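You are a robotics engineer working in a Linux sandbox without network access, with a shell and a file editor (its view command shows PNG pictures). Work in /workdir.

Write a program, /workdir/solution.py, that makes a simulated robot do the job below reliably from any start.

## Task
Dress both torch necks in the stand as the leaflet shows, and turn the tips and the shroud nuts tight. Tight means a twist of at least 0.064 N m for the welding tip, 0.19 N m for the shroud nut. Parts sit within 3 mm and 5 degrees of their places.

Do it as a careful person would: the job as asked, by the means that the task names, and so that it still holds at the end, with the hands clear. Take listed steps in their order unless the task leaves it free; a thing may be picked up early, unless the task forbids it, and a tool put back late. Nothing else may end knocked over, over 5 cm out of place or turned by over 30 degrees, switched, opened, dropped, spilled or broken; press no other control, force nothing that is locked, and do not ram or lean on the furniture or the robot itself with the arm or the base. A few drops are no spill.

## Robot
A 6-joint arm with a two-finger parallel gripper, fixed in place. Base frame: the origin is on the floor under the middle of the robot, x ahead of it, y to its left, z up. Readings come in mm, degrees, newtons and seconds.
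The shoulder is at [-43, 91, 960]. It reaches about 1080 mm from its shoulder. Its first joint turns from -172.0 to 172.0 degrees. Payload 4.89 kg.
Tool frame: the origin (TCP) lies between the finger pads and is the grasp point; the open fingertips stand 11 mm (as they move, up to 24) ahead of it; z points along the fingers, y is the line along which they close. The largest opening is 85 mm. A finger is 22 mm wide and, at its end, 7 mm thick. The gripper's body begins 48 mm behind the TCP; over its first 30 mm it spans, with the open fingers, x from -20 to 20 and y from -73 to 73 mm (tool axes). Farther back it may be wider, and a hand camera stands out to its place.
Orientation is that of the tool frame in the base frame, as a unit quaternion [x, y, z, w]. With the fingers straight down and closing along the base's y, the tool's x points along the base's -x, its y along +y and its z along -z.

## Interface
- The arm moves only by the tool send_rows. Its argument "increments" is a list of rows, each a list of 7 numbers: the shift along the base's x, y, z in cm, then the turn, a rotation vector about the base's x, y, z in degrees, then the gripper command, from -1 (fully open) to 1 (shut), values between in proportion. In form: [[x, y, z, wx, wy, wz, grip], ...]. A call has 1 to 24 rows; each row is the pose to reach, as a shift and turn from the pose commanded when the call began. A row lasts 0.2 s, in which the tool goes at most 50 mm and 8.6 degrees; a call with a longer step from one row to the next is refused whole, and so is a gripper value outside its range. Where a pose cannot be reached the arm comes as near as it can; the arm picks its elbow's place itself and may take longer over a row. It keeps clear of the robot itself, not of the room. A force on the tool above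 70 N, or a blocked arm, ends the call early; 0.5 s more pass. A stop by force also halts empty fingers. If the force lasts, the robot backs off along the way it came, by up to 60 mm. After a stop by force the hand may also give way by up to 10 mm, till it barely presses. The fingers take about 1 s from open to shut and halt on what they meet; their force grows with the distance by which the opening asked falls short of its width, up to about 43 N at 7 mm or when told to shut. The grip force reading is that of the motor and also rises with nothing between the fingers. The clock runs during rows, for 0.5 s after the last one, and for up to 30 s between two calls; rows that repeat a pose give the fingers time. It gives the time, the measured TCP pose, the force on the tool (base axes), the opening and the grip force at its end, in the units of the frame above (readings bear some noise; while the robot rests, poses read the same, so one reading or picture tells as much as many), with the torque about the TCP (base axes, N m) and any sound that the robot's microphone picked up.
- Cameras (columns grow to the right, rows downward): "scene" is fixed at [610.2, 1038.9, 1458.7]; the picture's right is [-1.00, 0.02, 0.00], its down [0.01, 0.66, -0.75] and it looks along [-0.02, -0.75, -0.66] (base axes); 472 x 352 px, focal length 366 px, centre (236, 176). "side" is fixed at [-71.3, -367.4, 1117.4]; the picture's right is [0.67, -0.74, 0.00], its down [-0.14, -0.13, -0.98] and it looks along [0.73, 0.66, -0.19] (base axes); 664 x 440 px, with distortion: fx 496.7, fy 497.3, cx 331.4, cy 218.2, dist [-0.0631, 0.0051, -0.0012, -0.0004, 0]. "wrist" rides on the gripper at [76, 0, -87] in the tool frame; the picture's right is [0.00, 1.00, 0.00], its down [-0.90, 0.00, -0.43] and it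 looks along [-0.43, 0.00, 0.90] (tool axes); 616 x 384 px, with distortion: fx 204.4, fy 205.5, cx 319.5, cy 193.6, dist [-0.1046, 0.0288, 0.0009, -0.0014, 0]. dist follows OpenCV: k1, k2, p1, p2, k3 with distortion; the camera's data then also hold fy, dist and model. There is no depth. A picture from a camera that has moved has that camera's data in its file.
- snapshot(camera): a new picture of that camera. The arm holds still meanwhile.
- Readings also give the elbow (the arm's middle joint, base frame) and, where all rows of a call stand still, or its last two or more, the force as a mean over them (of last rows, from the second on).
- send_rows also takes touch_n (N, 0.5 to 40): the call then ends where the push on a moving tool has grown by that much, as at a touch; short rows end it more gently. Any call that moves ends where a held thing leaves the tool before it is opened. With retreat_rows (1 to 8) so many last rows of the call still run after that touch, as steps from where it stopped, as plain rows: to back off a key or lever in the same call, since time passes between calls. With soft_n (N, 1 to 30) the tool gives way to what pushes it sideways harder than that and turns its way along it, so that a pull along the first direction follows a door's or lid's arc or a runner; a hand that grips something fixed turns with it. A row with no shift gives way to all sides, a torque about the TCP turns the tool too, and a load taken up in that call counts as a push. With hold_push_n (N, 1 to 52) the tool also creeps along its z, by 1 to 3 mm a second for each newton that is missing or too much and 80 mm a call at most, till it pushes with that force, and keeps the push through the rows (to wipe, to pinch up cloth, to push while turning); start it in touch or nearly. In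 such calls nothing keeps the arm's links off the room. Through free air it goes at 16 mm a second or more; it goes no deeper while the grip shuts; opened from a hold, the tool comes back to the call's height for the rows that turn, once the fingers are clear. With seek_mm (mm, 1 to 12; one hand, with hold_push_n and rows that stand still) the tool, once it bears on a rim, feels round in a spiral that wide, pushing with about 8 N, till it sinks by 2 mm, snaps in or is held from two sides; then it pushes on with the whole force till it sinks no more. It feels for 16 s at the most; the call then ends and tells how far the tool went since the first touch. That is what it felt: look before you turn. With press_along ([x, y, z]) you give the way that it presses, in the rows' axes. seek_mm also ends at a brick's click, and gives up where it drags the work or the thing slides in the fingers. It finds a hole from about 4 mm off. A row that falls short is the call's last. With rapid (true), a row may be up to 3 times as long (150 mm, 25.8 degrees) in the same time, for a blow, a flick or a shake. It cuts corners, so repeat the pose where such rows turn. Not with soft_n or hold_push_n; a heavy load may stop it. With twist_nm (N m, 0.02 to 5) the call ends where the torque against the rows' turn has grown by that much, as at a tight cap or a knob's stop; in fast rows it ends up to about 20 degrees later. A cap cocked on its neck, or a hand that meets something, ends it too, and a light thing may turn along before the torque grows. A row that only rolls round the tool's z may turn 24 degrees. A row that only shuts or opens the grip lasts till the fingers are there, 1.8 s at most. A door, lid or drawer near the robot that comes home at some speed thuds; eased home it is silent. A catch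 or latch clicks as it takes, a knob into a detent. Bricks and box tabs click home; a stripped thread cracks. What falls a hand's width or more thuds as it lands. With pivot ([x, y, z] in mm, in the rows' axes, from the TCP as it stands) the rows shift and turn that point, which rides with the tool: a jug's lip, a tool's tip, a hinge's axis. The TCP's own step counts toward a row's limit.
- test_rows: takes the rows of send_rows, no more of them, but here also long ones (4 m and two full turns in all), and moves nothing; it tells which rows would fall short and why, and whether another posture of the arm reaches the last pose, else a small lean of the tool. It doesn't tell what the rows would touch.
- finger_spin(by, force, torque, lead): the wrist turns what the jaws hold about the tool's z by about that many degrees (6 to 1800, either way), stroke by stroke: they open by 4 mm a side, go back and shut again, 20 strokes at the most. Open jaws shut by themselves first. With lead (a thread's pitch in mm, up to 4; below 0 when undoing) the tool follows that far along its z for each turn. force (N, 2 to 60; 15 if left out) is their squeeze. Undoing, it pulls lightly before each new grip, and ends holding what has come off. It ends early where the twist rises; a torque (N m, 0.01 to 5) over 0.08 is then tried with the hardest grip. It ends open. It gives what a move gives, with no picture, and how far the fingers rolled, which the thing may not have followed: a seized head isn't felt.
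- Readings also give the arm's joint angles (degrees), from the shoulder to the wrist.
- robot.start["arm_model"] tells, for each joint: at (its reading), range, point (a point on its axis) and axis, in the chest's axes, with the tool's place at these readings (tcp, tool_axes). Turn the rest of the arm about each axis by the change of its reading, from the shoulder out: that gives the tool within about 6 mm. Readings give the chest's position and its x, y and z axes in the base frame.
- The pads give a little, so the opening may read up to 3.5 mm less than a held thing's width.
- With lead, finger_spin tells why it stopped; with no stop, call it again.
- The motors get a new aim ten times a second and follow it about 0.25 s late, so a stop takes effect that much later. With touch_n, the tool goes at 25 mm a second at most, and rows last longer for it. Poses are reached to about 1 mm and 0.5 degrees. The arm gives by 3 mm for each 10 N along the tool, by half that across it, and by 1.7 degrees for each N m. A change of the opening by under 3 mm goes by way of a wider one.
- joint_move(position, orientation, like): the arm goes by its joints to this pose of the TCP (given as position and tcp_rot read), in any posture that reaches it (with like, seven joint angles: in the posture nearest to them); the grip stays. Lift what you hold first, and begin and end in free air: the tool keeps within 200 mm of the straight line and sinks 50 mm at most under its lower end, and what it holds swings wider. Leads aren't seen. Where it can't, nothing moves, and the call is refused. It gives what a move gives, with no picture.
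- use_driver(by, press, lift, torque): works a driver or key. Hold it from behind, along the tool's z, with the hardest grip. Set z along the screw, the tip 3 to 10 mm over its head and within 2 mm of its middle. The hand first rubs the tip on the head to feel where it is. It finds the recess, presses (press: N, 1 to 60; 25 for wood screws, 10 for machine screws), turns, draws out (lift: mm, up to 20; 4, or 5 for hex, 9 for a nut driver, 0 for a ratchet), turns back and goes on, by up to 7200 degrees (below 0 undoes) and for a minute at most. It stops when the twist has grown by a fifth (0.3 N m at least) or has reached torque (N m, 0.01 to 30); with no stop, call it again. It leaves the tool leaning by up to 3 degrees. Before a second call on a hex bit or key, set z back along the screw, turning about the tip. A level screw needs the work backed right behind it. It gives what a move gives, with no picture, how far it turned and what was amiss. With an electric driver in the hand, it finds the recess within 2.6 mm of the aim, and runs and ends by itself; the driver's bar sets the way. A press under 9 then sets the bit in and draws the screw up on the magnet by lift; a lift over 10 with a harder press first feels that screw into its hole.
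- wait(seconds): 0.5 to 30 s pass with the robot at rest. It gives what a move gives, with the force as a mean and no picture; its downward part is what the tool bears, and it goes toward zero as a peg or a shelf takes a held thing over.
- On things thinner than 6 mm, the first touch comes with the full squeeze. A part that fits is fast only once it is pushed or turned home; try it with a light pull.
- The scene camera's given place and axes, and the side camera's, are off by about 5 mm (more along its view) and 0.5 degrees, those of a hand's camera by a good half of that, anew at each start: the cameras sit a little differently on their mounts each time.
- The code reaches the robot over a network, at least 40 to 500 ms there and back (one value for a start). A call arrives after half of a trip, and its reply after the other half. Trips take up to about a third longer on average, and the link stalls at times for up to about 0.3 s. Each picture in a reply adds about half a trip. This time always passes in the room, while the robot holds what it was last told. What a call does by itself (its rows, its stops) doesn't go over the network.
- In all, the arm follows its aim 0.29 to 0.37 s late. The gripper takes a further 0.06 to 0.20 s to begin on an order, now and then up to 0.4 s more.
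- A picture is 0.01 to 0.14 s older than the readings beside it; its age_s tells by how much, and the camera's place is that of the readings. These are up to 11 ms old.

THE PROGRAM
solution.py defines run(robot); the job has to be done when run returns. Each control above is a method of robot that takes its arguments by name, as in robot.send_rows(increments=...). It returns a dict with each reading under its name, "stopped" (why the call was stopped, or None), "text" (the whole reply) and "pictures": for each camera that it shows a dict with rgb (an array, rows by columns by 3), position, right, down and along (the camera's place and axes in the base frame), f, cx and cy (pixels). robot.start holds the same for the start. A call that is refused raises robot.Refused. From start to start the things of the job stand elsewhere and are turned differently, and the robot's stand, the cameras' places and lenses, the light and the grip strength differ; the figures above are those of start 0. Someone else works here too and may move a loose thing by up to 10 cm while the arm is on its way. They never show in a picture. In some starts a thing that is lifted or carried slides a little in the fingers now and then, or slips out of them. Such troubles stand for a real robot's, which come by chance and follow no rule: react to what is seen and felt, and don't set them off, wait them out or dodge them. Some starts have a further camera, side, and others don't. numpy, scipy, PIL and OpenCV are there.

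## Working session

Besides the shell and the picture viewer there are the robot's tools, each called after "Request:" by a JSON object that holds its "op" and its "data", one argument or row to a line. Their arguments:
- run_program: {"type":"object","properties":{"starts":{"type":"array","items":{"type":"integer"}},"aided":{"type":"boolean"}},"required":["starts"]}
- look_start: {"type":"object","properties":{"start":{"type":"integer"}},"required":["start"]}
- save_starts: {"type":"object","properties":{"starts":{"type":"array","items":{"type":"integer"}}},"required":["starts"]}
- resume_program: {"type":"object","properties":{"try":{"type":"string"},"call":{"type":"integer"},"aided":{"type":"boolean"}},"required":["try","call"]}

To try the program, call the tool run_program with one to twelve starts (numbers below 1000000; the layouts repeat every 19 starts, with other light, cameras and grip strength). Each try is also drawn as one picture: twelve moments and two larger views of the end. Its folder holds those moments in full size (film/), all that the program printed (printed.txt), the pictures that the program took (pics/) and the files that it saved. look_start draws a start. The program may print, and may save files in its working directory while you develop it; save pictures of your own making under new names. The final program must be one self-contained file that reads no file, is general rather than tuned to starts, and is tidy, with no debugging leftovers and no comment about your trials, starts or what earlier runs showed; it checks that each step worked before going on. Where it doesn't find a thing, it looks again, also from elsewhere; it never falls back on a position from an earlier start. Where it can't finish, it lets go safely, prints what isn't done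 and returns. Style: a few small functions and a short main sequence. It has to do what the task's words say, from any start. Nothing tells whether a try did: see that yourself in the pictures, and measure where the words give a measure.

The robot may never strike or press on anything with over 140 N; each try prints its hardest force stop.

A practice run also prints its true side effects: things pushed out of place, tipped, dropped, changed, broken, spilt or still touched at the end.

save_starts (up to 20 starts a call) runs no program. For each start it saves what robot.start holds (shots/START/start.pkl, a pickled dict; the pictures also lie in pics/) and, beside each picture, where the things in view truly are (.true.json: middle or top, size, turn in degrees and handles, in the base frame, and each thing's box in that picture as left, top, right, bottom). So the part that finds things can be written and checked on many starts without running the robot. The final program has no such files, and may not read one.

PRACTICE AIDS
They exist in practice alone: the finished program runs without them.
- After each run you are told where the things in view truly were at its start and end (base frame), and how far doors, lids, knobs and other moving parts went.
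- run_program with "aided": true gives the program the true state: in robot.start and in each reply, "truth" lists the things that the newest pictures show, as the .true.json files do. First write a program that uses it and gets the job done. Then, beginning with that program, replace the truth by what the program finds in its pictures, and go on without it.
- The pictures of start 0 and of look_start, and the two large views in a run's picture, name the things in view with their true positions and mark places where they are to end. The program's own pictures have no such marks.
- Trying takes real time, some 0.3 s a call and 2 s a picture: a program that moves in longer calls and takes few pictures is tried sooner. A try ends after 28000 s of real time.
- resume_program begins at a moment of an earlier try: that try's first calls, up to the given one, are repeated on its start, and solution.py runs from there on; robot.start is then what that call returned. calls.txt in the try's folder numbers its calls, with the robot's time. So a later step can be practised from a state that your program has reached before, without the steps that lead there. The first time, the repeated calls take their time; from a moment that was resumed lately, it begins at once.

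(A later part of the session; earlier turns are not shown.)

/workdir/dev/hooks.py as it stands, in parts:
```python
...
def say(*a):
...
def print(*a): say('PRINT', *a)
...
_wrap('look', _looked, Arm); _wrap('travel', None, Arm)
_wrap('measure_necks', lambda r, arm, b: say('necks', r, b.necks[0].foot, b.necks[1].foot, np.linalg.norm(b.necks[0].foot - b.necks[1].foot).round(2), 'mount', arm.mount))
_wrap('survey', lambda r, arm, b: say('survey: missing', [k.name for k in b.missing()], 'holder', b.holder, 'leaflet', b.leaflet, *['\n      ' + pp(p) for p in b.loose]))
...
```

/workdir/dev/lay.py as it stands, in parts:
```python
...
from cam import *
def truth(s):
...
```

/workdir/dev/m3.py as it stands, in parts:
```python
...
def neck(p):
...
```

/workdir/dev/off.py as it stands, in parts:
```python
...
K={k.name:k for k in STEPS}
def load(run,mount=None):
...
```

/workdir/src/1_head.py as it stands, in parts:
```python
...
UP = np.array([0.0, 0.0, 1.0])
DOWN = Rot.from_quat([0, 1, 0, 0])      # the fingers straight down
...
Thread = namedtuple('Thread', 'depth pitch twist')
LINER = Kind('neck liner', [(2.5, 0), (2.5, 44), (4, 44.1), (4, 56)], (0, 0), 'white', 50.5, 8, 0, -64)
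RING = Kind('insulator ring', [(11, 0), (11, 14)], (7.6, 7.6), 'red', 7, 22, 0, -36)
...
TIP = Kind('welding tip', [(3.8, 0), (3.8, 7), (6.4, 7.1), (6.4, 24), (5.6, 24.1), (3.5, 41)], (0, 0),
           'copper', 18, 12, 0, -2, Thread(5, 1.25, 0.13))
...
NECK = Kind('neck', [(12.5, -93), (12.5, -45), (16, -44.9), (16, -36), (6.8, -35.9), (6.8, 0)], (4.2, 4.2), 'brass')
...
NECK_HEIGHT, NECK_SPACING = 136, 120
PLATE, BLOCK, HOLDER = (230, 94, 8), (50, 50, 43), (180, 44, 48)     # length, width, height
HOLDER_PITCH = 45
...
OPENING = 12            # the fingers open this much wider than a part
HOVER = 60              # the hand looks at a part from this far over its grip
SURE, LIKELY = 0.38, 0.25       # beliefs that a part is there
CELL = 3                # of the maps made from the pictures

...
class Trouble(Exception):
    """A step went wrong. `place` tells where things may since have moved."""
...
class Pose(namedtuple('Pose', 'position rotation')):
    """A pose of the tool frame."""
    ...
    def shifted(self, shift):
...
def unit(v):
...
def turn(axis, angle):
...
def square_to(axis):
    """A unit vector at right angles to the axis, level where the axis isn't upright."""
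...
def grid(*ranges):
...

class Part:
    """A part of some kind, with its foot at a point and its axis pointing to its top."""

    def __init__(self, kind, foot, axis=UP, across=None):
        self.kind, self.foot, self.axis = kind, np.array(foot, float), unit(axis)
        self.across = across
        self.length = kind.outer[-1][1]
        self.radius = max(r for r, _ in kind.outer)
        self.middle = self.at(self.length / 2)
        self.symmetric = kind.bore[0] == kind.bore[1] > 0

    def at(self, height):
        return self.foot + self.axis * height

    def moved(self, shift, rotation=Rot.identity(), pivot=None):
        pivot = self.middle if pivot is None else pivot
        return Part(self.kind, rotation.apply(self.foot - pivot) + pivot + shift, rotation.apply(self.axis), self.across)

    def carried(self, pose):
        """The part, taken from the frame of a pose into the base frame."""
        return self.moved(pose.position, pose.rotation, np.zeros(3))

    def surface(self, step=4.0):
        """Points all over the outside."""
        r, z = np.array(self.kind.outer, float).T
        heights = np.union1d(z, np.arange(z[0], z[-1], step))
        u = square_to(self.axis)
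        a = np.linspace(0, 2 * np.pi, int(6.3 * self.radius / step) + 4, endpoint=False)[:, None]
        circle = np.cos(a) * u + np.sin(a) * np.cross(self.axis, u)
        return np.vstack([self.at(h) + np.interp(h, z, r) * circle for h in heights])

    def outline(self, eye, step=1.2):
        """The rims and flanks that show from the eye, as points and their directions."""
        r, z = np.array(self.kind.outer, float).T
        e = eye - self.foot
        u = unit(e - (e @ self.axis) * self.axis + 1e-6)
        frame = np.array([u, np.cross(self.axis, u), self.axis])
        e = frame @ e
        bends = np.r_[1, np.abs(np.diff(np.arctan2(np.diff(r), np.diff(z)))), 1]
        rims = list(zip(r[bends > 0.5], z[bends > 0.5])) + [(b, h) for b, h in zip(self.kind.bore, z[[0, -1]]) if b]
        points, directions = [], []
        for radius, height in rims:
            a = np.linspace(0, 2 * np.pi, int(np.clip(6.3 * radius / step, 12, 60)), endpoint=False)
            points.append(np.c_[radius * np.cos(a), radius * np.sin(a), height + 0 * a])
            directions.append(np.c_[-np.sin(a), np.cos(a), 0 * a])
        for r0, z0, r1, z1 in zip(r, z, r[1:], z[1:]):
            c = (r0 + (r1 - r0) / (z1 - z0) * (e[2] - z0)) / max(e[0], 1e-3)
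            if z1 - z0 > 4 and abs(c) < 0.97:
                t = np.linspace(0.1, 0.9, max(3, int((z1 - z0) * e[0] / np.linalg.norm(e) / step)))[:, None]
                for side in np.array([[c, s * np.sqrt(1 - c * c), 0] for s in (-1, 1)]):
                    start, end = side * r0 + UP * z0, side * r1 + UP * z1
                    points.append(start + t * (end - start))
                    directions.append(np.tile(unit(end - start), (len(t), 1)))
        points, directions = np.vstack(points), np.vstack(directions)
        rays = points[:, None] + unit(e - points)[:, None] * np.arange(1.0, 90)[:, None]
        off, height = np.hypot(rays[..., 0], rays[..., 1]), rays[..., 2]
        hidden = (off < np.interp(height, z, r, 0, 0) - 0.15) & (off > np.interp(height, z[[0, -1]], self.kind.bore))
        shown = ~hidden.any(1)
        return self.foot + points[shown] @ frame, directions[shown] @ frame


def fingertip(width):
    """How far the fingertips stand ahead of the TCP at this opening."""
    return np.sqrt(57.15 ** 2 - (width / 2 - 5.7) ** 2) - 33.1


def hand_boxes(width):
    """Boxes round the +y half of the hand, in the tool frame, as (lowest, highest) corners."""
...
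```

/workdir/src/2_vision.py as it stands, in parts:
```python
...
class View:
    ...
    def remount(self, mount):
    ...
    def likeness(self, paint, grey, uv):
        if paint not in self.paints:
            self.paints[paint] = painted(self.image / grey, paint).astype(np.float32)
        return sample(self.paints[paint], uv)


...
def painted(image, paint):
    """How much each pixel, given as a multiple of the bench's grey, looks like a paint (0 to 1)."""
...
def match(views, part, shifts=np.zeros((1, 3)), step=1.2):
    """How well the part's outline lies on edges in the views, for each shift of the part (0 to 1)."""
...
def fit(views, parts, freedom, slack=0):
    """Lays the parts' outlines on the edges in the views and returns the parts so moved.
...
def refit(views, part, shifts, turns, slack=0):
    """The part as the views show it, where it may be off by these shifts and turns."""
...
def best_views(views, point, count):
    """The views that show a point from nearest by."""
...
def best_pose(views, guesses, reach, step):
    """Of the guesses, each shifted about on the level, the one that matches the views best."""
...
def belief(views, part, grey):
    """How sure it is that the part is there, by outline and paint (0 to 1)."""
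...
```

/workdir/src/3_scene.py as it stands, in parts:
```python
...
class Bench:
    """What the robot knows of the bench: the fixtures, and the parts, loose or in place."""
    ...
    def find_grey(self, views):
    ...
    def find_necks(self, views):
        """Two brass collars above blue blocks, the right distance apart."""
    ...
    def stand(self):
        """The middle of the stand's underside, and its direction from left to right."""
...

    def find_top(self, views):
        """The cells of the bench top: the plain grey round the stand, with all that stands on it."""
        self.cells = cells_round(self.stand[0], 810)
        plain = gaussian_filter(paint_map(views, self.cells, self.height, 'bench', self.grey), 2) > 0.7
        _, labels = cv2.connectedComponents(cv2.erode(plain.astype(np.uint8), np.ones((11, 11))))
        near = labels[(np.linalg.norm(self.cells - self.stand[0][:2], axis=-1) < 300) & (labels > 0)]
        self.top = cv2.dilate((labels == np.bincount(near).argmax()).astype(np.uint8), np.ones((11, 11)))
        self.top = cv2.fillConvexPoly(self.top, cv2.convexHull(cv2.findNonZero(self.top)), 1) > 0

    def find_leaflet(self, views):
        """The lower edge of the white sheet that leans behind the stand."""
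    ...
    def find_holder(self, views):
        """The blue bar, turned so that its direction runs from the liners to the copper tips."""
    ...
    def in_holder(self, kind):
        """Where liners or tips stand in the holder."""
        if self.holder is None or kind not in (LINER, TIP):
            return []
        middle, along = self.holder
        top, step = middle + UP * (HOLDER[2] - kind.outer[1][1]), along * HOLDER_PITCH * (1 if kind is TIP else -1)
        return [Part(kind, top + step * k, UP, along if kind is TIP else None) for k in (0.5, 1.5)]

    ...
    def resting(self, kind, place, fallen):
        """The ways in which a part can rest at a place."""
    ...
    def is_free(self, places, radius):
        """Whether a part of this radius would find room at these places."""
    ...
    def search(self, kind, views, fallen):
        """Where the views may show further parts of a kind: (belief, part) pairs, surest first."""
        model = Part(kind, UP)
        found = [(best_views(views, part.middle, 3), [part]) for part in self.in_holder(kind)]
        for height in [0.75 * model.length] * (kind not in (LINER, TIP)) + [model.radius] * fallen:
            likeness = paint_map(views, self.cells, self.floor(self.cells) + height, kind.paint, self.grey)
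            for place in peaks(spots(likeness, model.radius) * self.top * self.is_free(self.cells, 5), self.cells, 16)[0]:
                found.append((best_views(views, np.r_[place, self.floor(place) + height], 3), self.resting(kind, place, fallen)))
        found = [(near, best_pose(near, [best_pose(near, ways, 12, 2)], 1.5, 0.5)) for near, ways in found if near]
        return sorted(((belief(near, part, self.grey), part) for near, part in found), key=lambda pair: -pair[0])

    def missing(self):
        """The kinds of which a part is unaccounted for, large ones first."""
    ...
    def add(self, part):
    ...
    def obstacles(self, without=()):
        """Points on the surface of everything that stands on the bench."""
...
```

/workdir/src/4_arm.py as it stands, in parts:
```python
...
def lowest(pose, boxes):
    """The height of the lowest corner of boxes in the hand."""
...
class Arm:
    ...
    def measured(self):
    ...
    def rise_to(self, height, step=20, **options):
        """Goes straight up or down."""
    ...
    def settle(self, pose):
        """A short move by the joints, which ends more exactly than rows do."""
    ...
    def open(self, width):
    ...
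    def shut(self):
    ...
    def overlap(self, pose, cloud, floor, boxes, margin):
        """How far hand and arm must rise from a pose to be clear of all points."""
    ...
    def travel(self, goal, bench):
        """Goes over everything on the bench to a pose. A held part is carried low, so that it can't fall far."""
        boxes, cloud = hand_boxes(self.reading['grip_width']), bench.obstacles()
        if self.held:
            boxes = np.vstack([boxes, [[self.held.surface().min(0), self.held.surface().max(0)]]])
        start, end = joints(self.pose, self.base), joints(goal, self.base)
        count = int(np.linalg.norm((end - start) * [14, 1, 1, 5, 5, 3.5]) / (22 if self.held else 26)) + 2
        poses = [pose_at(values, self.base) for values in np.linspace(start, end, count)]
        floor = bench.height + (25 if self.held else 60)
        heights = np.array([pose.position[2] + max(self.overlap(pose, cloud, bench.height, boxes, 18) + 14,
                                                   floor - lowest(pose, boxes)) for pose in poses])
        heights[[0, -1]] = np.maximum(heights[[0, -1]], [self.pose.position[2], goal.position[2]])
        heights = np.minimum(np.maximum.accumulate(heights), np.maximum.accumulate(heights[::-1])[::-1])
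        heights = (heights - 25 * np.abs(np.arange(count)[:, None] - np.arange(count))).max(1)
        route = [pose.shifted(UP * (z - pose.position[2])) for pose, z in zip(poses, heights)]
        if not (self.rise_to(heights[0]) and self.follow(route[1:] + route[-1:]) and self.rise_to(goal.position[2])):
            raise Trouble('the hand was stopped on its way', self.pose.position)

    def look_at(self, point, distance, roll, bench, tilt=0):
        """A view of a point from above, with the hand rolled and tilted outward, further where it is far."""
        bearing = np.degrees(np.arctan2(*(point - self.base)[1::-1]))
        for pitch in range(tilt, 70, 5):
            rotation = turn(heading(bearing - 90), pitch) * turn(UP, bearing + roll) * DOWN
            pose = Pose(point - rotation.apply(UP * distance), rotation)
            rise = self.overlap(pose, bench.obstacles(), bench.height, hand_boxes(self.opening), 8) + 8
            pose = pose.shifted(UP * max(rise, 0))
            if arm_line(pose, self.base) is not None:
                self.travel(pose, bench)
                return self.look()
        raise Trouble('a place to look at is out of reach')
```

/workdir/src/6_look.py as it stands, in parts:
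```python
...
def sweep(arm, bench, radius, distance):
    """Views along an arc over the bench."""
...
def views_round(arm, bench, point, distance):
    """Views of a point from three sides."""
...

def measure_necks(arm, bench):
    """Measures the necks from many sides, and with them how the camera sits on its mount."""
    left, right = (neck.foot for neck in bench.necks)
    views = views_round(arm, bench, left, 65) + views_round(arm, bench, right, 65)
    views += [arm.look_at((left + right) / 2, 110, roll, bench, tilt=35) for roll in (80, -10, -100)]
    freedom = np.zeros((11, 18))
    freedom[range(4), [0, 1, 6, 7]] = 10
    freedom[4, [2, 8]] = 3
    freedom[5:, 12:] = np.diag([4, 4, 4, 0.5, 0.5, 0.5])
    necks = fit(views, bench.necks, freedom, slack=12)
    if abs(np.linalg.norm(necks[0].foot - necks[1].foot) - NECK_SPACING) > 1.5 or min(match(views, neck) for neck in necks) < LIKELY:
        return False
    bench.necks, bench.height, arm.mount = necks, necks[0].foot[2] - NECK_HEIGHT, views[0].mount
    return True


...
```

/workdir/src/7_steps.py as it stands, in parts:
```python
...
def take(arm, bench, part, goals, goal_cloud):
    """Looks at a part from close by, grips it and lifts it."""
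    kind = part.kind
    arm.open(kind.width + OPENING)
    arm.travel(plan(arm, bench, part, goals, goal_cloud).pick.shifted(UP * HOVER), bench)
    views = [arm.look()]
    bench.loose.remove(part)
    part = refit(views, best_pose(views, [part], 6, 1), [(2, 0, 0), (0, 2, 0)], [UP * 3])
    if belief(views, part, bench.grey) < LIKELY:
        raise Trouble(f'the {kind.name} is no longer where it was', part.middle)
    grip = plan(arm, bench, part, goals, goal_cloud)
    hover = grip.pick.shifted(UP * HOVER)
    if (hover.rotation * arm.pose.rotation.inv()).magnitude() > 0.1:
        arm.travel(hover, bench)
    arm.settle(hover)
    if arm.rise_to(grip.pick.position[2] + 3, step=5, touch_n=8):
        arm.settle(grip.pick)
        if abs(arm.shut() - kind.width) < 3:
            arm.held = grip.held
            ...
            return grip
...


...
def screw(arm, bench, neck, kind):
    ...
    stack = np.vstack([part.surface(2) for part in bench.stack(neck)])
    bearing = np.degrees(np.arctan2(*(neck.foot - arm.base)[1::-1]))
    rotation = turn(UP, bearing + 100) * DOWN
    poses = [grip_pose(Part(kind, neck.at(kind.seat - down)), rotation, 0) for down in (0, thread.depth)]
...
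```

View /tmp/a.png

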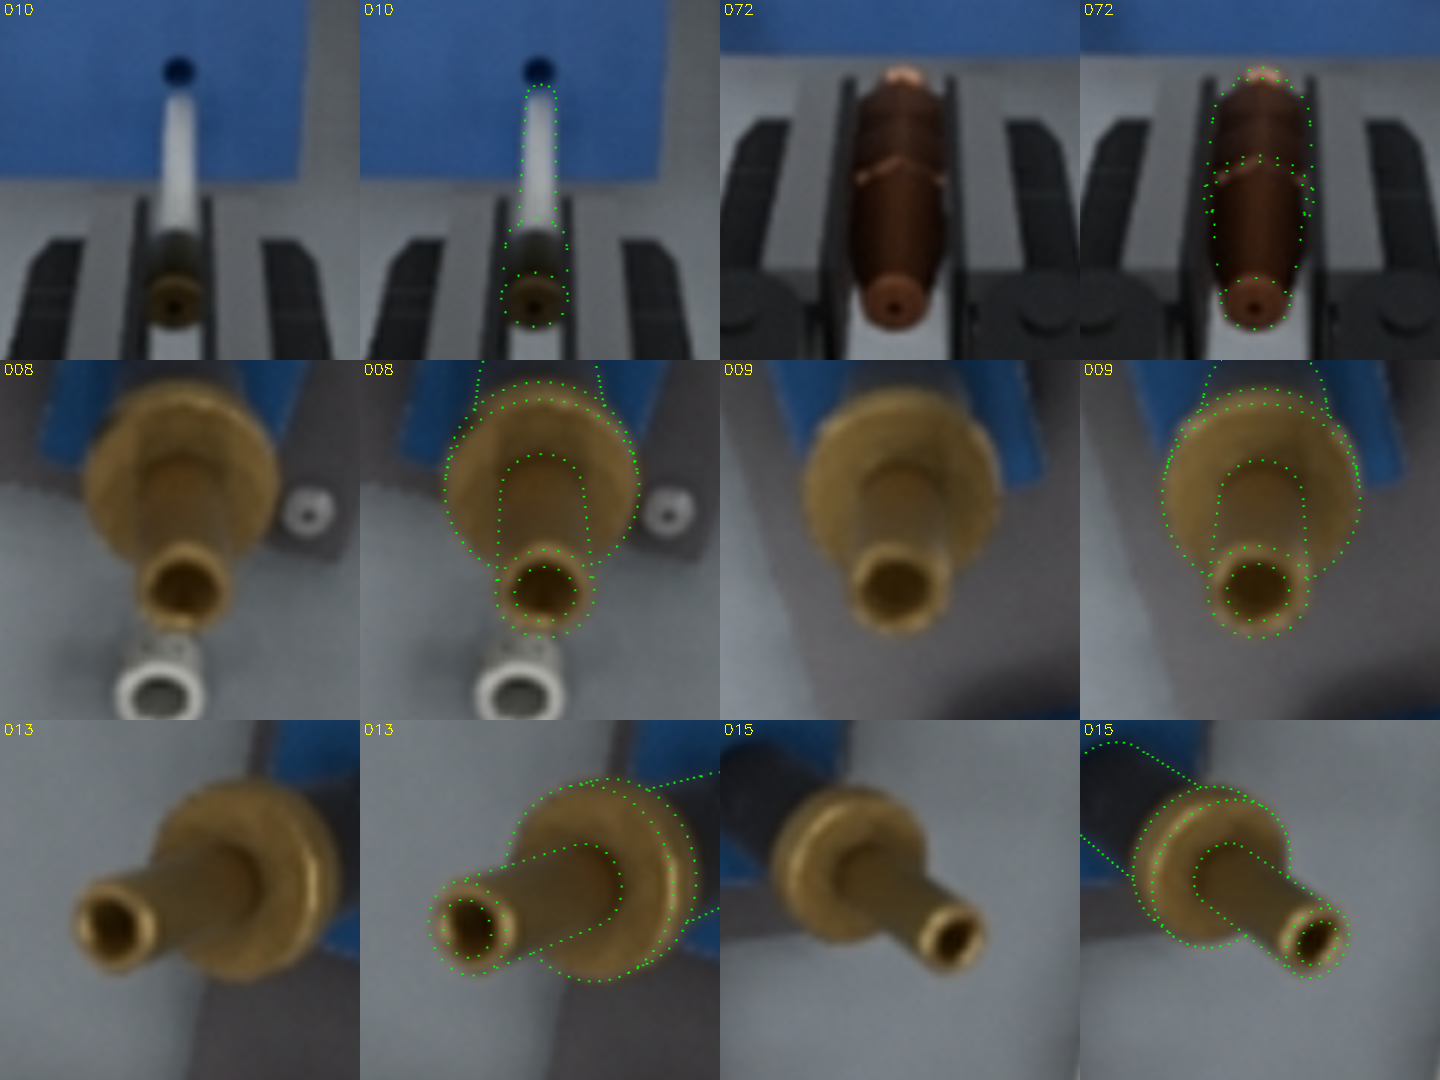

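```bash
cd /workdir; python3 - <<'E'
p='/workdir/src/1_head.py'; s=open(p).read()
a=s.index("class Part:"); b=s.index("def fingertip(")
s=s[:a]+'''class Part:
    """A part of some kind, with its foot at a point and its axis pointing to its top.

    `across` is the normal of its spanner flats, where known. It stands `sunk` deep in a hole.
    """

    def __init__(self, kind, foot, axis=UP, across=None, sunk=-np.inf):
        self.kind, self.foot, self.axis, self.across, self.sunk = kind, np.array(foot, float), unit(axis), across, sunk
        self.length = kind.outer[-1][1]
        self.radius = max(r for r, _ in kind.outer)
        self.middle = self.at(self.length / 2)
        self.symmetric = kind.bore[0] == kind.bore[1] > 0

    def at(self, height):
        return self.foot + self.axis * height

    def moved(self, shift, rotation=Rot.identity()):
        foot = self.middle + rotation.apply(self.foot - self.middle) + shift
        return Part(self.kind, foot, rotation.apply(self.axis), self.across, self.sunk)

    def carried(self, pose):
        """The part, taken from the frame of a pose into the base frame."""
        return Part(self.kind, pose.at(self.foot), pose.rotation.apply(self.axis))

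    def surface(self, step=4.0):
        """Points all over the outside."""
        r, z = np.array(self.kind.outer, float).T
        heights = np.union1d(z, np.arange(z[0], z[-1], step))
        u = square_to(self.axis)
        a = np.linspace(0, 2 * np.pi, int(6.3 * self.radius / step) + 4, endpoint=False)[:, None]
        circle = np.cos(a) * u + np.sin(a) * np.cross(self.axis, u)
        return np.vstack([self.at(h) + np.interp(h, z, r) * circle for h in heights[heights >= self.sunk]])

    def outline(self, eye, step=1.2):
        """The rims and flanks that show from the eye, as points and their directions."""
        r, z = np.array(self.kind.outer, float).T
        e = eye - self.foot
        u = unit(e - (e @ self.axis) * self.axis + 1e-6)
        frame = np.array([u, np.cross(self.axis, u), self.axis])
        e = frame @ e
        corners = np.array([(self.kind.bore[0], z[0]), *self.kind.outer, (self.kind.bore[1], z[-1])])
        sides = unit(np.roll(corners, -1, 0) - corners)
        lines = []
        for (radius, height), bend in zip(corners, sides - np.roll(sides, 1, 0)):
            if radius and np.linalg.norm(bend) > 0.5:
                a = np.linspace(0, 2 * np.pi, int(np.clip(6.3 * radius / step, 12, 60)), endpoint=False)
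                out = np.c_[np.cos(a), np.sin(a), 0 * a]
                lines.append([radius * out + UP * height, np.cross(UP, out), ROUNDING * (bend[0] * out + UP * bend[1])])
        for r0, z0, r1, z1 in zip(r, z, r[1:], z[1:]):
            c = (r0 + (r1 - r0) / (z1 - z0) * (e[2] - z0)) / max(e[0], 1e-3)
            if z1 - z0 > 4 and abs(c) < 0.97:
                t = np.linspace(0.1, 0.9, max(3, int((z1 - z0) * e[0] / np.linalg.norm(e) / step)))[:, None]
                for side in np.array([[c, s * np.sqrt(1 - c * c), 0] for s in (-1, 1)]):
                    start, end = side * r0 + UP * z0, side * r1 + UP * z1
                    lines.append([start + t * (end - start), unit(end - start) + 0 * t, 0 * side * t])
        points, directions, rounding = np.concatenate(lines, axis=1)
        rays = points[:, None] + unit(e - points)[:, None] * np.arange(1.0, 90)[:, None]
        off, height = np.hypot(rays[..., 0], rays[..., 1]), rays[..., 2]
        hidden = (off < np.interp(height, z, r, 0, 0) - 0.15) & (off > np.interp(height, z[[0, -1]], self.kind.bore))
        shown = ~hidden.any(1) & (points[:, 2] >= self.sunk)
        return self.foot + (points + rounding)[shown] @ frame, directions[shown] @ frame


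'''+s[b:]
s=s.replace("(0, 0), 'white', 50.5","(0, 0), 'white brass', 50.5")
s=s.replace("CELL = 3 ","ROUNDING = 0.3          # how far the rims' outlines lie inside sharp corners\nCELL = 3 ")
open(p,'w').write(s)
p='/workdir/src/2_vision.py'; s=open(p).read()
s=s.replace("self.paints[paint] = painted(self.image / grey, paint).astype(np.float32)","self.paints[paint] = np.max([painted(self.image / grey, name) for name in paint.split()], 0).astype(np.float32)")
open(p,'w').write(s)
p='/workdir/src/3_scene.py'; s=open(p).read()
s=s.replace('''        top, step = middle + UP * (HOLDER[2] - kind.outer[1][1]), along * HOLDER_PITCH * (1 if kind is TIP else -1)
        return [Part(kind, top + step * k, UP, along if kind is TIP else None) for k in (0.5, 1.5)]''','''        sunk, step = kind.outer[2][1], along * HOLDER_PITCH * (1 if kind is TIP else -1)
        return [Part(kind, middle + UP * (HOLDER[2] - sunk) + step * k, UP, along if kind is TIP else None, sunk) for k in (0.5, 1.5)]''')
open(p,'w').write(s)
E
cd dev; cat > t13.py <<'E'
import off
from off import *
R={s:[v for v in load(f'015_start{s}') if 'measure_necks' in v.tag] for s in (0,42,63,71)}
N={0:[(819.85,359.79),(819.62,239.61)],42:[(719.57,459.85),(719.66,339.98)],63:[(719.15,310.24),(719.18,190.27)],71:[(769.48,460.25),(769.43,340.25)]}
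for rd in (0,0.3,0.5,0.7):
  off.ROUNDING=rd
  for s,V in R.items():
    for v in V: v.remount(np.zeros(6))
    freedom = np.zeros((11, 18)); freedom[range(4), [0, 1, 6, 7]] = 10; freedom[4, [2, 8]] = 3; freedom[5:, 12:] = np.diag([4, 4, 4, 0.5, 0.5, 0.5])
    n=fit(V,[Part(NECK,[*p,876]) for p in N[s]],freedom,12)
    print(rd,s,n[0].foot,n[1].foot,V[0].mount,match(V,n[0]))
E
python3 t13.py
```

```text
0 0 [819.85 359.78 874.7 ] [819.61 239.62 874.7 ] [2.69 0.59 1.2  0.13 0.23 0.01] [0.5]
0 42 [719.57 459.85 874.69] [719.64 339.98 874.69] [-1.96  2.82 -3.05  0.04  0.07 -0.11] [0.54]
0 63 [719.16 310.24 874.42] [719.16 190.27 874.42] [-1.15  2.04  5.09 -0.02 -0.14 -0.46] [0.51]
0 71 [769.48 460.25 874.37] [769.44 340.24 874.37] [-0.77 -3.91 -0.7   0.33  0.1  -0.23] [0.52]
0.3 0 [819.76 359.57 874.73] [819.6  239.71 874.73] [ 2.72 -0.15  1.67  0.32  0.24  0.03] [0.49]
0.3 42 [719.51 459.62 874.76] [719.59 340.12 874.76] [-2.11  2.17 -2.37  0.19  0.04 -0.12] [0.54]
0.3 63 [719.18 310.04 874.43] [719.16 190.36 874.43] [-1.2   1.08  5.65  0.21 -0.16 -0.48] [0.5]
0.3 71 [769.43 460.03 874.45] [769.39 340.37 874.45] [-0.58 -4.46 -0.16  0.48  0.14 -0.23] [0.51]
0.5 0 [819.71 359.41 874.52] [819.66 239.81 874.52] [ 2.77 -0.67  2.08  0.44  0.25  0.06] [0.48]
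0.5 42 [719.58 459.48 874.57] [719.54 340.28 874.57] [-2.    1.44 -1.68  0.34  0.06 -0.17] [0.52]
0.5 63 [719.21 309.85 874.19] [719.17 190.44 874.19] [-0.97  0.48  6.08  0.34 -0.1  -0.48] [0.49]
0.5 71 [769.37 459.82 874.35] [769.37 340.46 874.35] [-0.5  -4.85  0.27  0.58  0.16 -0.21] [0.5]
0.7 0 [819.73 359.39 874.06] [819.55 239.94 874.06] [ 2.84 -0.39  2.13  0.39  0.27  0.05] [0.47]
0.7 42 [719.74 459.28 874.2 ] [719.53 340.48 874.2 ] [-1.85  0.52 -0.76  0.51  0.1  -0.21] [0.51]
0.7 63 [719.14 309.7  873.82] [719.3  190.62 873.82] [-1.15  0.15  6.57  0.41 -0.17 -0.47] [0.47]
0.7 71 [769.32 459.83 873.94] [769.32 340.56 873.94] [-0.43 -4.65  0.37  0.55  0.16 -0.21] [0.48]
```

```bash
cd /workdir/dev; cat > t14.py <<'E'
import off
from off import *
from lay import truth
cv2.setNumThreads(1)
N={0:[(819.85,359.79),(819.62,239.61)],42:[(719.57,459.85),(719.66,339.98)],63:[(719.15,310.24),(719.18,190.27)],71:[(769.48,460.25),(769.43,340.25)]}
for s in [(0,42),(63,71)][int(sys.argv[1])]:
  V=[v for v in load(f'015_start{s}') if 'measure_necks' in v.tag]; m0=V[0].mount
  T=[t for t in truth(s%19)[1] if t['name'] in ('insulator ring','shroud nut','gas shroud','gas diffuser')]
  for rd in (0,0.3):
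    off.ROUNDING=rd
    for v in V: v.remount(m0)
    P=[Part(K[t['name']],t['centre'][:2]+[739]) for t in T]; P=[p for p in P if np.linalg.norm(p.foot[:2]-np.mean(N[s],0))<260]
    P=[Part(NECK,[*p,875]) for p in N[s]]+P; n=len(P)
    F=np.zeros((3*n+6,6*n+6))
    for i in range(n): F[3*i:3*i+3,6*i:6*i+3]=np.eye(3)*3
    F[-6:,-6:]=np.diag([4,4,4,.5,.5,.5])
    Q=fit(V,P,F)
    print(s,rd,V[0].mount,'necks',Q[0].foot,Q[1].foot)
    print('     ',*['%s %s'%(q.kind.name[-4:],(q.foot-p.foot-[0,0,1]).round(1)) for p,q in zip(P[2:],Q[2:])])
E
export OMP_NUM_THREADS=1; python3 t14.py 0 > /tmp/o0 & python3 t14.py 1 >/tmp/o1; wait; cat /tmp/o0 /tmp/o1
```

```text
0 0 [2.91 0.74 0.76 0.11 0.28 0.06] necks [819.79 359.86 874.78] [819.62 239.52 874.84]
      ring [-0.5 -0.1 -0.5] user [-0.4  0.  -1. ] user [ 0.3 -0.1 -1.1] roud [-1.4 -0.4 -0.7]  nut [-1.1 -0.6 -1.6]
0 0.3 [2.9  0.54 1.16 0.16 0.28 0.07] necks [819.73 359.68 874.72] [819.57 239.6  874.93]
      ring [-0.1 -0.6 -0.4] user [-0.4 -0.3 -1.4] user [ 0.1 -0.3 -1.4] roud [-0.7  0.1 -0.5]  nut [-0.9 -0.5 -1.3]
42 0 [-1.65  3.05 -3.26 -0.01  0.15 -0.11] necks [719.61 459.89 874.74] [719.61 339.91 874.7 ]
      ring [-0.7 -0.4 -0.6] ring [-0.9 -0.5 -0.3] user [-0.3  0.7 -1.2]  nut [-0.5 -0.6 -1.4]
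42 0.3 [-1.6   2.86 -2.83  0.02  0.17 -0.11] necks [719.57 459.73 874.79] [719.55 339.99 874.8 ]
      ring [-0.4 -0.5 -0.6] ring [-0.5 -0.8 -0.1] user [-0.3  0.4 -0.7]  nut [-0.6 -0.2 -1.3]
63 0 [-0.77  2.2   4.84 -0.05 -0.05 -0.43] necks [719.14 310.22 874.67] [719.17 190.21 874.34]
      ring [-0.6  1.1 -1.1] user [-0.7  0.4 -0.7] ring [-0.8  0.3 -0.7]  nut [-1.   0.7 -1.9]
63 0.3 [-0.8   1.87  5.38  0.01 -0.05 -0.46] necks [719.17 310.05 874.59] [719.14 190.31 874.29]
      ring [-0.5  0.7 -1. ] user [-0.2  0.4 -0.6] ring [-0.8 -0.4 -0.6]  nut [-1.3  0.5 -1.7]
71 0 [-0.2  -3.56 -1.08  0.26  0.23 -0.22] necks [769.49 460.24 874.5 ] [769.4  340.15 874.46]
      ring [-0.5  1.  -1. ] user [-0.9  0.8 -1.1] roud [-0.9  0.6 -0.5] ring [-0.8  0.  -0.7] user [-1.   1.  -1.3] roud [-1.   0.2 -0.6]
71 0.3 [-0.32 -3.84 -0.61  0.33  0.21 -0.22] necks [769.42 460.1  874.48] [769.38 340.27 874.46]
      ring [-0.8  0.6 -1. ] user [-0.6  0.7 -0.7] roud [-0.7  1.  -0.3] ring [-0.6 -0.  -0.6] user [-0.9  0.5 -0.8] roud [-0.8  0.6 -0.5]
```

```bash
cd /workdir; python3 - <<'E'
p='/workdir/src/1_head.py'; s=open(p).read()
a=s.index("        corners = np.array([(self.kind.bore[0]"); b=s.index("        rays = points[:, None]")
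s=s[:a]+'''        bends = np.r_[1, np.abs(np.diff(np.arctan2(np.diff(r), np.diff(z)))), 1]
        rims = list(zip(r[bends > 0.5], z[bends > 0.5])) + [(b, h) for b, h in zip(self.kind.bore, z[[0, -1]]) if b]
        lines = []
        for radius, height in rims:
            a = np.linspace(0, 2 * np.pi, int(np.clip(6.3 * radius / step, 12, 60)), endpoint=False)
            out = np.c_[np.cos(a), np.sin(a), 0 * a]
            lines.append([radius * out + UP * height, np.cross(UP, out)])
        for r0, z0, r1, z1 in zip(r, z, r[1:], z[1:]):
            c = (r0 + (r1 - r0) / (z1 - z0) * (e[2] - z0)) / max(e[0], 1e-3)
            if z1 - z0 > 4 and abs(c) < 0.97:
                t = np.linspace(0.1, 0.9, max(3, int((z1 - z0) * e[0] / np.linalg.norm(e) / step)))[:, None]
                for side in np.array([[c, s * np.sqrt(1 - c * c), 0] for s in (-1, 1)]):
                    start, end = side * r0 + UP * z0, side * r1 + UP * z1
                    lines.append([start + t * (end - start), unit(end - start) + 0 * t])
        points, directions = np.concatenate(lines, axis=1)
'''+s[b:]
s=s.replace("(points + rounding)[shown]","points[shown]")
s=s.replace("ROUNDING = 0.3          # how far the rims' outlines lie inside sharp corners\n","")
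s=s.replace("HOVER = 60 ","HEADROOM = 95           # over the bench; no loose part stands higher\nHOVER = 60 ")
open(p,'w').write(s)

p='/workdir/src/4_arm.py'; s=open(p).read()
s=s.replace("floor = bench.height + (25 if self.held else 60)","floor = bench.height + (25 if self.held else HEADROOM)")
s=s.replace('''            rise = self.overlap(pose, bench.obstacles(), bench.height, hand_boxes(self.opening), 8) + 8
            pose = pose.shifted(UP * max(rise, 0))
''','''            rise = self.overlap(pose, cloud, bench.height, boxes, 8) + 8
            pose = pose.shifted(UP * max(0, rise, bench.height + HEADROOM - lowest(pose, boxes)))
''')
s=s.replace('''    def look_at(self, point, distance, roll, bench, tilt=0):
        """A view of a point from above, with the hand rolled and tilted outward, further where it is far."""
        bearing = np.degrees(np.arctan2(*(point - self.base)[1::-1]))
        for pitch in range(tilt, 70, 5):
''','''    def bearing(self, point):
        return np.degrees(np.arctan2(*(point - self.base)[1::-1]))

    def look_at(self, point, distance, roll, bench):
        """A view of a point from above, with the hand rolled, and tilted where the point is far off."""
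        bearing, cloud, boxes = self.bearing(point), bench.obstacles(), hand_boxes(self.opening)
        for pitch in [*range(0, 60, 5), -15, -30]:
''')
open(p,'w').write(s)

p='/workdir/src/3_scene.py'; s=open(p).read()
s=s.replace('''    def find_top(self, views):
        """The cells of the bench top: the plain grey round the stand, with all that stands on it."""''','''    def find_top(self, views, base):
        """The cells of the bench top within reach: the plain grey round the stand, with all that stands on it."""''')
s=s.replace("cv2.findNonZero(self.top)), 1) > 0\n","cv2.findNonZero(self.top)), 1) > 0\n        self.top &= np.abs(np.linalg.norm(self.cells - base[:2], axis=-1) - 670) < 410\n")
s=s.replace("np.ones((11, 11)))\n        self.top = cv2.fill","np.ones((5, 5)))\n        self.top = cv2.fill")
s=s.replace("found = [(best_views(views, part.middle, 3), [part]) for part in self.in_holder(kind)]","found = [(best_views(views, part.middle, 3), [part]) for part in self.in_holder(kind) if self.is_free(part.foot[:2], 4)]")
open(p,'w').write(s)

p='/workdir/src/6_look.py'; s=open(p).read()
a=s.index("def measure_necks"); 
s=s[:a]+'''def fit_necks(views, necks, height_doubt):
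    """Fits the necks' places, their common height and the camera's mount to the views."""
    freedom = np.zeros((11, 18))
    freedom[range(4), [0, 1, 6, 7]] = 10
    freedom[4, [2, 8]] = height_doubt
    freedom[5:, 12:] = np.diag([4, 4, 4, 0.5, 0.5, 0.5])
    return fit(views, necks, freedom, slack=12)


def measure_necks(arm, bench, far_views):
    """Measures the necks from many sides and by touch, and with them how the camera sits on its mount."""
    views = [view for neck in bench.necks for view in views_round(arm, bench, neck.foot, 65)]
    necks = fit_necks(views, bench.necks, 0.01)
    if abs(np.linalg.norm(necks[0].foot - necks[1].foot) - NECK_SPACING) > 4 or min(match(views, neck) for neck in necks) < LIKELY:
        return False
    over = Pose(necks[1].at(fingertip(0) + 20), arm.pose.rotation)
    arm.shut()
    arm.settle(over)
    touched = not arm.rise_to(over.position[2] - 40, step=2, touch_n=3)
    top = arm.measured.position[2] - fingertip(0)
    arm.rise_to(over.position[2] + 20)
    if touched:
        views = [view.remount(views[0].mount) for view in views + best_views(far_views, necks[0].foot, 2)]
        bench.necks = fit_necks(views, [Part(NECK, [*neck.foot[:2], top]) for neck in necks], 0.01)
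        bench.height, arm.mount = top - NECK_HEIGHT, views[0].mount
    return touched


def survey(arm, bench):
    """Finds the stand and then everything round it."""
    views = []
    for radius in (740, 600, 820):
        views += sweep(arm, bench, radius, 340)
        bench.find_grey(views)
        if bench.find_necks(views):
            bench.find_leaflet(views)
            if measure_necks(arm, bench, views):
                break
    else:
        raise Trouble('the stand is nowhere to be seen')
    for view in views:
        view.remount(arm.mount)
    bench.find_top(views, arm.base)
    bench.find_leaflet(views)
    bench.find_holder(views)
    bench.loose = bench.in_holder(LINER) + bench.in_holder(TIP)
    for kind in bench.missing():
        for sure, part in bench.search(kind, views, fallen=False):
            if sure > SURE:
                bench.add(part)
    if bench.missing():
        look_again(arm, bench, bench.stand[0])


def inspect(arm, bench, guess):
    """Looks at a likely part from close by, to see whether it is one and how it rests."""
    views = views_round(arm, bench, guess.middle, 85)
    ways = [guess] + bench.resting(guess.kind, guess.middle[:2], fallen=True)
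    tries = sorted((best_pose(views, [way], 12, 2) for way in ways), key=lambda way: -match(views, way)[0])[:5]
    tries = [refit(views, way, [(2, 0, 0), (0, 2, 0), UP * 0.5], [(0.5, 0, 0), (0, 0.5, 0), UP * 5]) for way in tries]
    part = max(tries, key=lambda way: match(views, way)[0])
    if belief(views, part, bench.grey) > LIKELY:
        bench.add(part)


def look_again(arm, bench, place):
    """Sees which parts have moved and looks for all that are missing: round a place, then everywhere."""
    place = np.r_[place[:2], bench.height]
    arm.open(85)
    for look in (lambda: views_round(arm, bench, place, 220), lambda: sweep(arm, bench, 820, 300), lambda: sweep(arm, bench, 560, 260)):
        views = look()
        for part in list(bench.loose):
            near = [view for view in best_views(views, part.middle, 3) if unit(view.eye - part.middle)[2] > 0.75]
            if near and match(near, part, grid([-2, 0, 2], [-2, 0, 2], [0])).max() < 0.18 and part.sunk < 0:
                bench.loose.remove(part)
        for kind in bench.missing():
            guesses = [pair for pair in bench.search(kind, views, fallen=True) if pair[0] > 0.15]
            guesses.sort(key=lambda pair: np.linalg.norm(pair[1].middle - place) / 1500 - pair[0])
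            tried = []
            for _, guess in guesses:
                fresh = all(np.linalg.norm(guess.middle - other) > 15 for other in tried)
                if fresh and len(tried) < 3 and kind in bench.missing() and bench.is_free(guess.middle[:2], 4):
                    tried.append(guess.middle)
                    inspect(arm, bench, guess)
        if not bench.missing():
            return


'''
open(p,'w').write(s)
p='/workdir/src/7_steps.py'; s=open(p).read()
s=s.replace('''    bearing = np.degrees(np.arctan2(*(neck.foot - arm.base)[1::-1]))
    rotation = turn(UP, bearing + 100) * DOWN''','''    rotation = turn(UP, arm.bearing(neck.foot) + 100) * DOWN''')
s=s.replace("best_pose(views, [part], 6, 1)","best_pose(views, [part], 9, 1)")
s=s.replace("    if belief(views, part, bench.grey) < LIKELY:\n        raise Trouble(f'the {kind.name} is no","    if belief(views, part, bench.grey) < 0.1:\n        raise Trouble(f'the {kind.name} is no")
open(p,'w').write(s)
p='/workdir/dev/hooks.py'; s=open(p).read()
s=s.replace("lambda r, arm, b: say('necks'","lambda r, arm, b, v: say('necks'")
open(p,'w').write(s)
E
cd dev; cat > t15.py <<'E'
from off import *
from lay import truth
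for s in (0,42,63,71):
  V=load(f'015_start{s}'); b=Bench(); b.find_grey(V[:7])
  T=[t for t in truth(s%19)[1] if t['name'] in ('neck liner','welding tip')]
  for t in T:
    k=K[t['name']]; p=Part(k,t['centre'][:2]+[t['foot_top_z'][0]-1.3],sunk=k.outer[2][1]); o=[]
    for v in best_views(V,p.middle,5):
        q=refit([v], best_pose([v], [p], 9, 1), [(2, 0, 0), (0, 2, 0)], [UP * 3])
        o.append('%3.0f %.2f %.2f %s'%(np.linalg.norm(v.eye-p.middle),match([v],q)[0],belief([v],q,b.grey),(q.foot-p.foot)[:2].round().astype(int)))
    print(s,k.name[-3:],' | '.join(o))
E
python3 t15.py
```

```text
0 ner 200 0.55 0.25 [0 0] | 216 0.61 0.32 [0 0] | 216 0.63 0.25 [0 0] | 235 0.57 0.11 [1 1] | 252 0.57 0.10 [1 1]
0 ner 196 0.51 0.26 [-1 -1] | 202 0.58 0.27 [-1  0] | 206 0.55 0.25 [-1  0] | 218 0.57 0.18 [0 0] | 220 0.57 0.07 [0 1]
0 tip 145 0.16 0.12 [ 4 -9] | 169 0.13 0.04 [ 4 -5] | 169 0.19 0.13 [ 3 -2] | 174 0.27 0.14 [4 2] | 176 0.23 0.14 [ 3 -1]
0 tip 133 0.17 0.00 [ 7 -2] | 144 0.18 0.11 [-5  9] | 162 0.21 0.03 [3 7] | 162 0.21 0.04 [3 8] | 172 0.26 0.26 [-7  8]
42 ner 273 0.60 0.35 [0 0] | 330 0.56 0.00 [ 1 -1] | 332 0.40 0.00 [1 0] | 362 0.56 0.00 [0 0] | 367 0.48 0.00 [1 0]
42 ner 338 0.59 0.05 [0 0] | 369 0.47 0.02 [0 0] | 374 0.58 0.06 [0 0] | 386 0.60 0.05 [0 0] | 402 0.70 0.37 [0 0]
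42 tip 327 0.54 0.43 [0 0] | 359 0.53 0.53 [0 0] | 370 0.53 0.49 [0 1] | 373 0.48 0.15 [-1  0] | 389 0.55 0.55 [0 1]
42 tip 345 0.52 0.52 [-1  1] | 372 0.49 0.49 [0 0] | 378 0.40 0.12 [-1  0] | 387 0.44 0.39 [ 0 -1] | 393 0.53 0.51 [0 1]
63 tip 304 0.45 0.33 [-1  1] | 349 0.44 0.34 [-1  1] | 349 0.42 0.41 [-1  1] | 367 0.47 0.45 [-1  2] | 377 0.35 0.04 [0 0]
63 tip 324 0.47 0.45 [-1  1] | 367 0.37 0.08 [-2  0] | 367 0.44 0.44 [-1  2] | 373 0.46 0.42 [-1  2] | 397 0.51 0.51 [-1  3]
71 ner 213 0.69 0.23 [-1  0] | 215 0.64 0.22 [-1  0] | 250 0.63 0.08 [0 0] | 252 0.62 0.08 [0 1] | 265 0.58 0.29 [-1  0]
71 ner 201 0.62 0.34 [-1  0] | 206 0.60 0.29 [-1  0] | 208 0.65 0.05 [-1  0] | 222 0.63 0.00 [0 2] | 228 0.62 0.13 [0 0]
71 tip 165 0.53 0.53 [-1  0] | 170 0.54 0.54 [0 1] | 170 0.39 0.19 [ 0 -1] | 177 0.39 0.20 [ 0 -1] | 187 0.44 0.35 [0 0]
71 tip 142 0.48 0.48 [0 1] | 150 0.50 0.46 [-2  0] | 179 0.43 0.26 [-1 -1] | 181 0.45 0.33 [-1  0] | 186 0.43 0.33 [-1  1]
```

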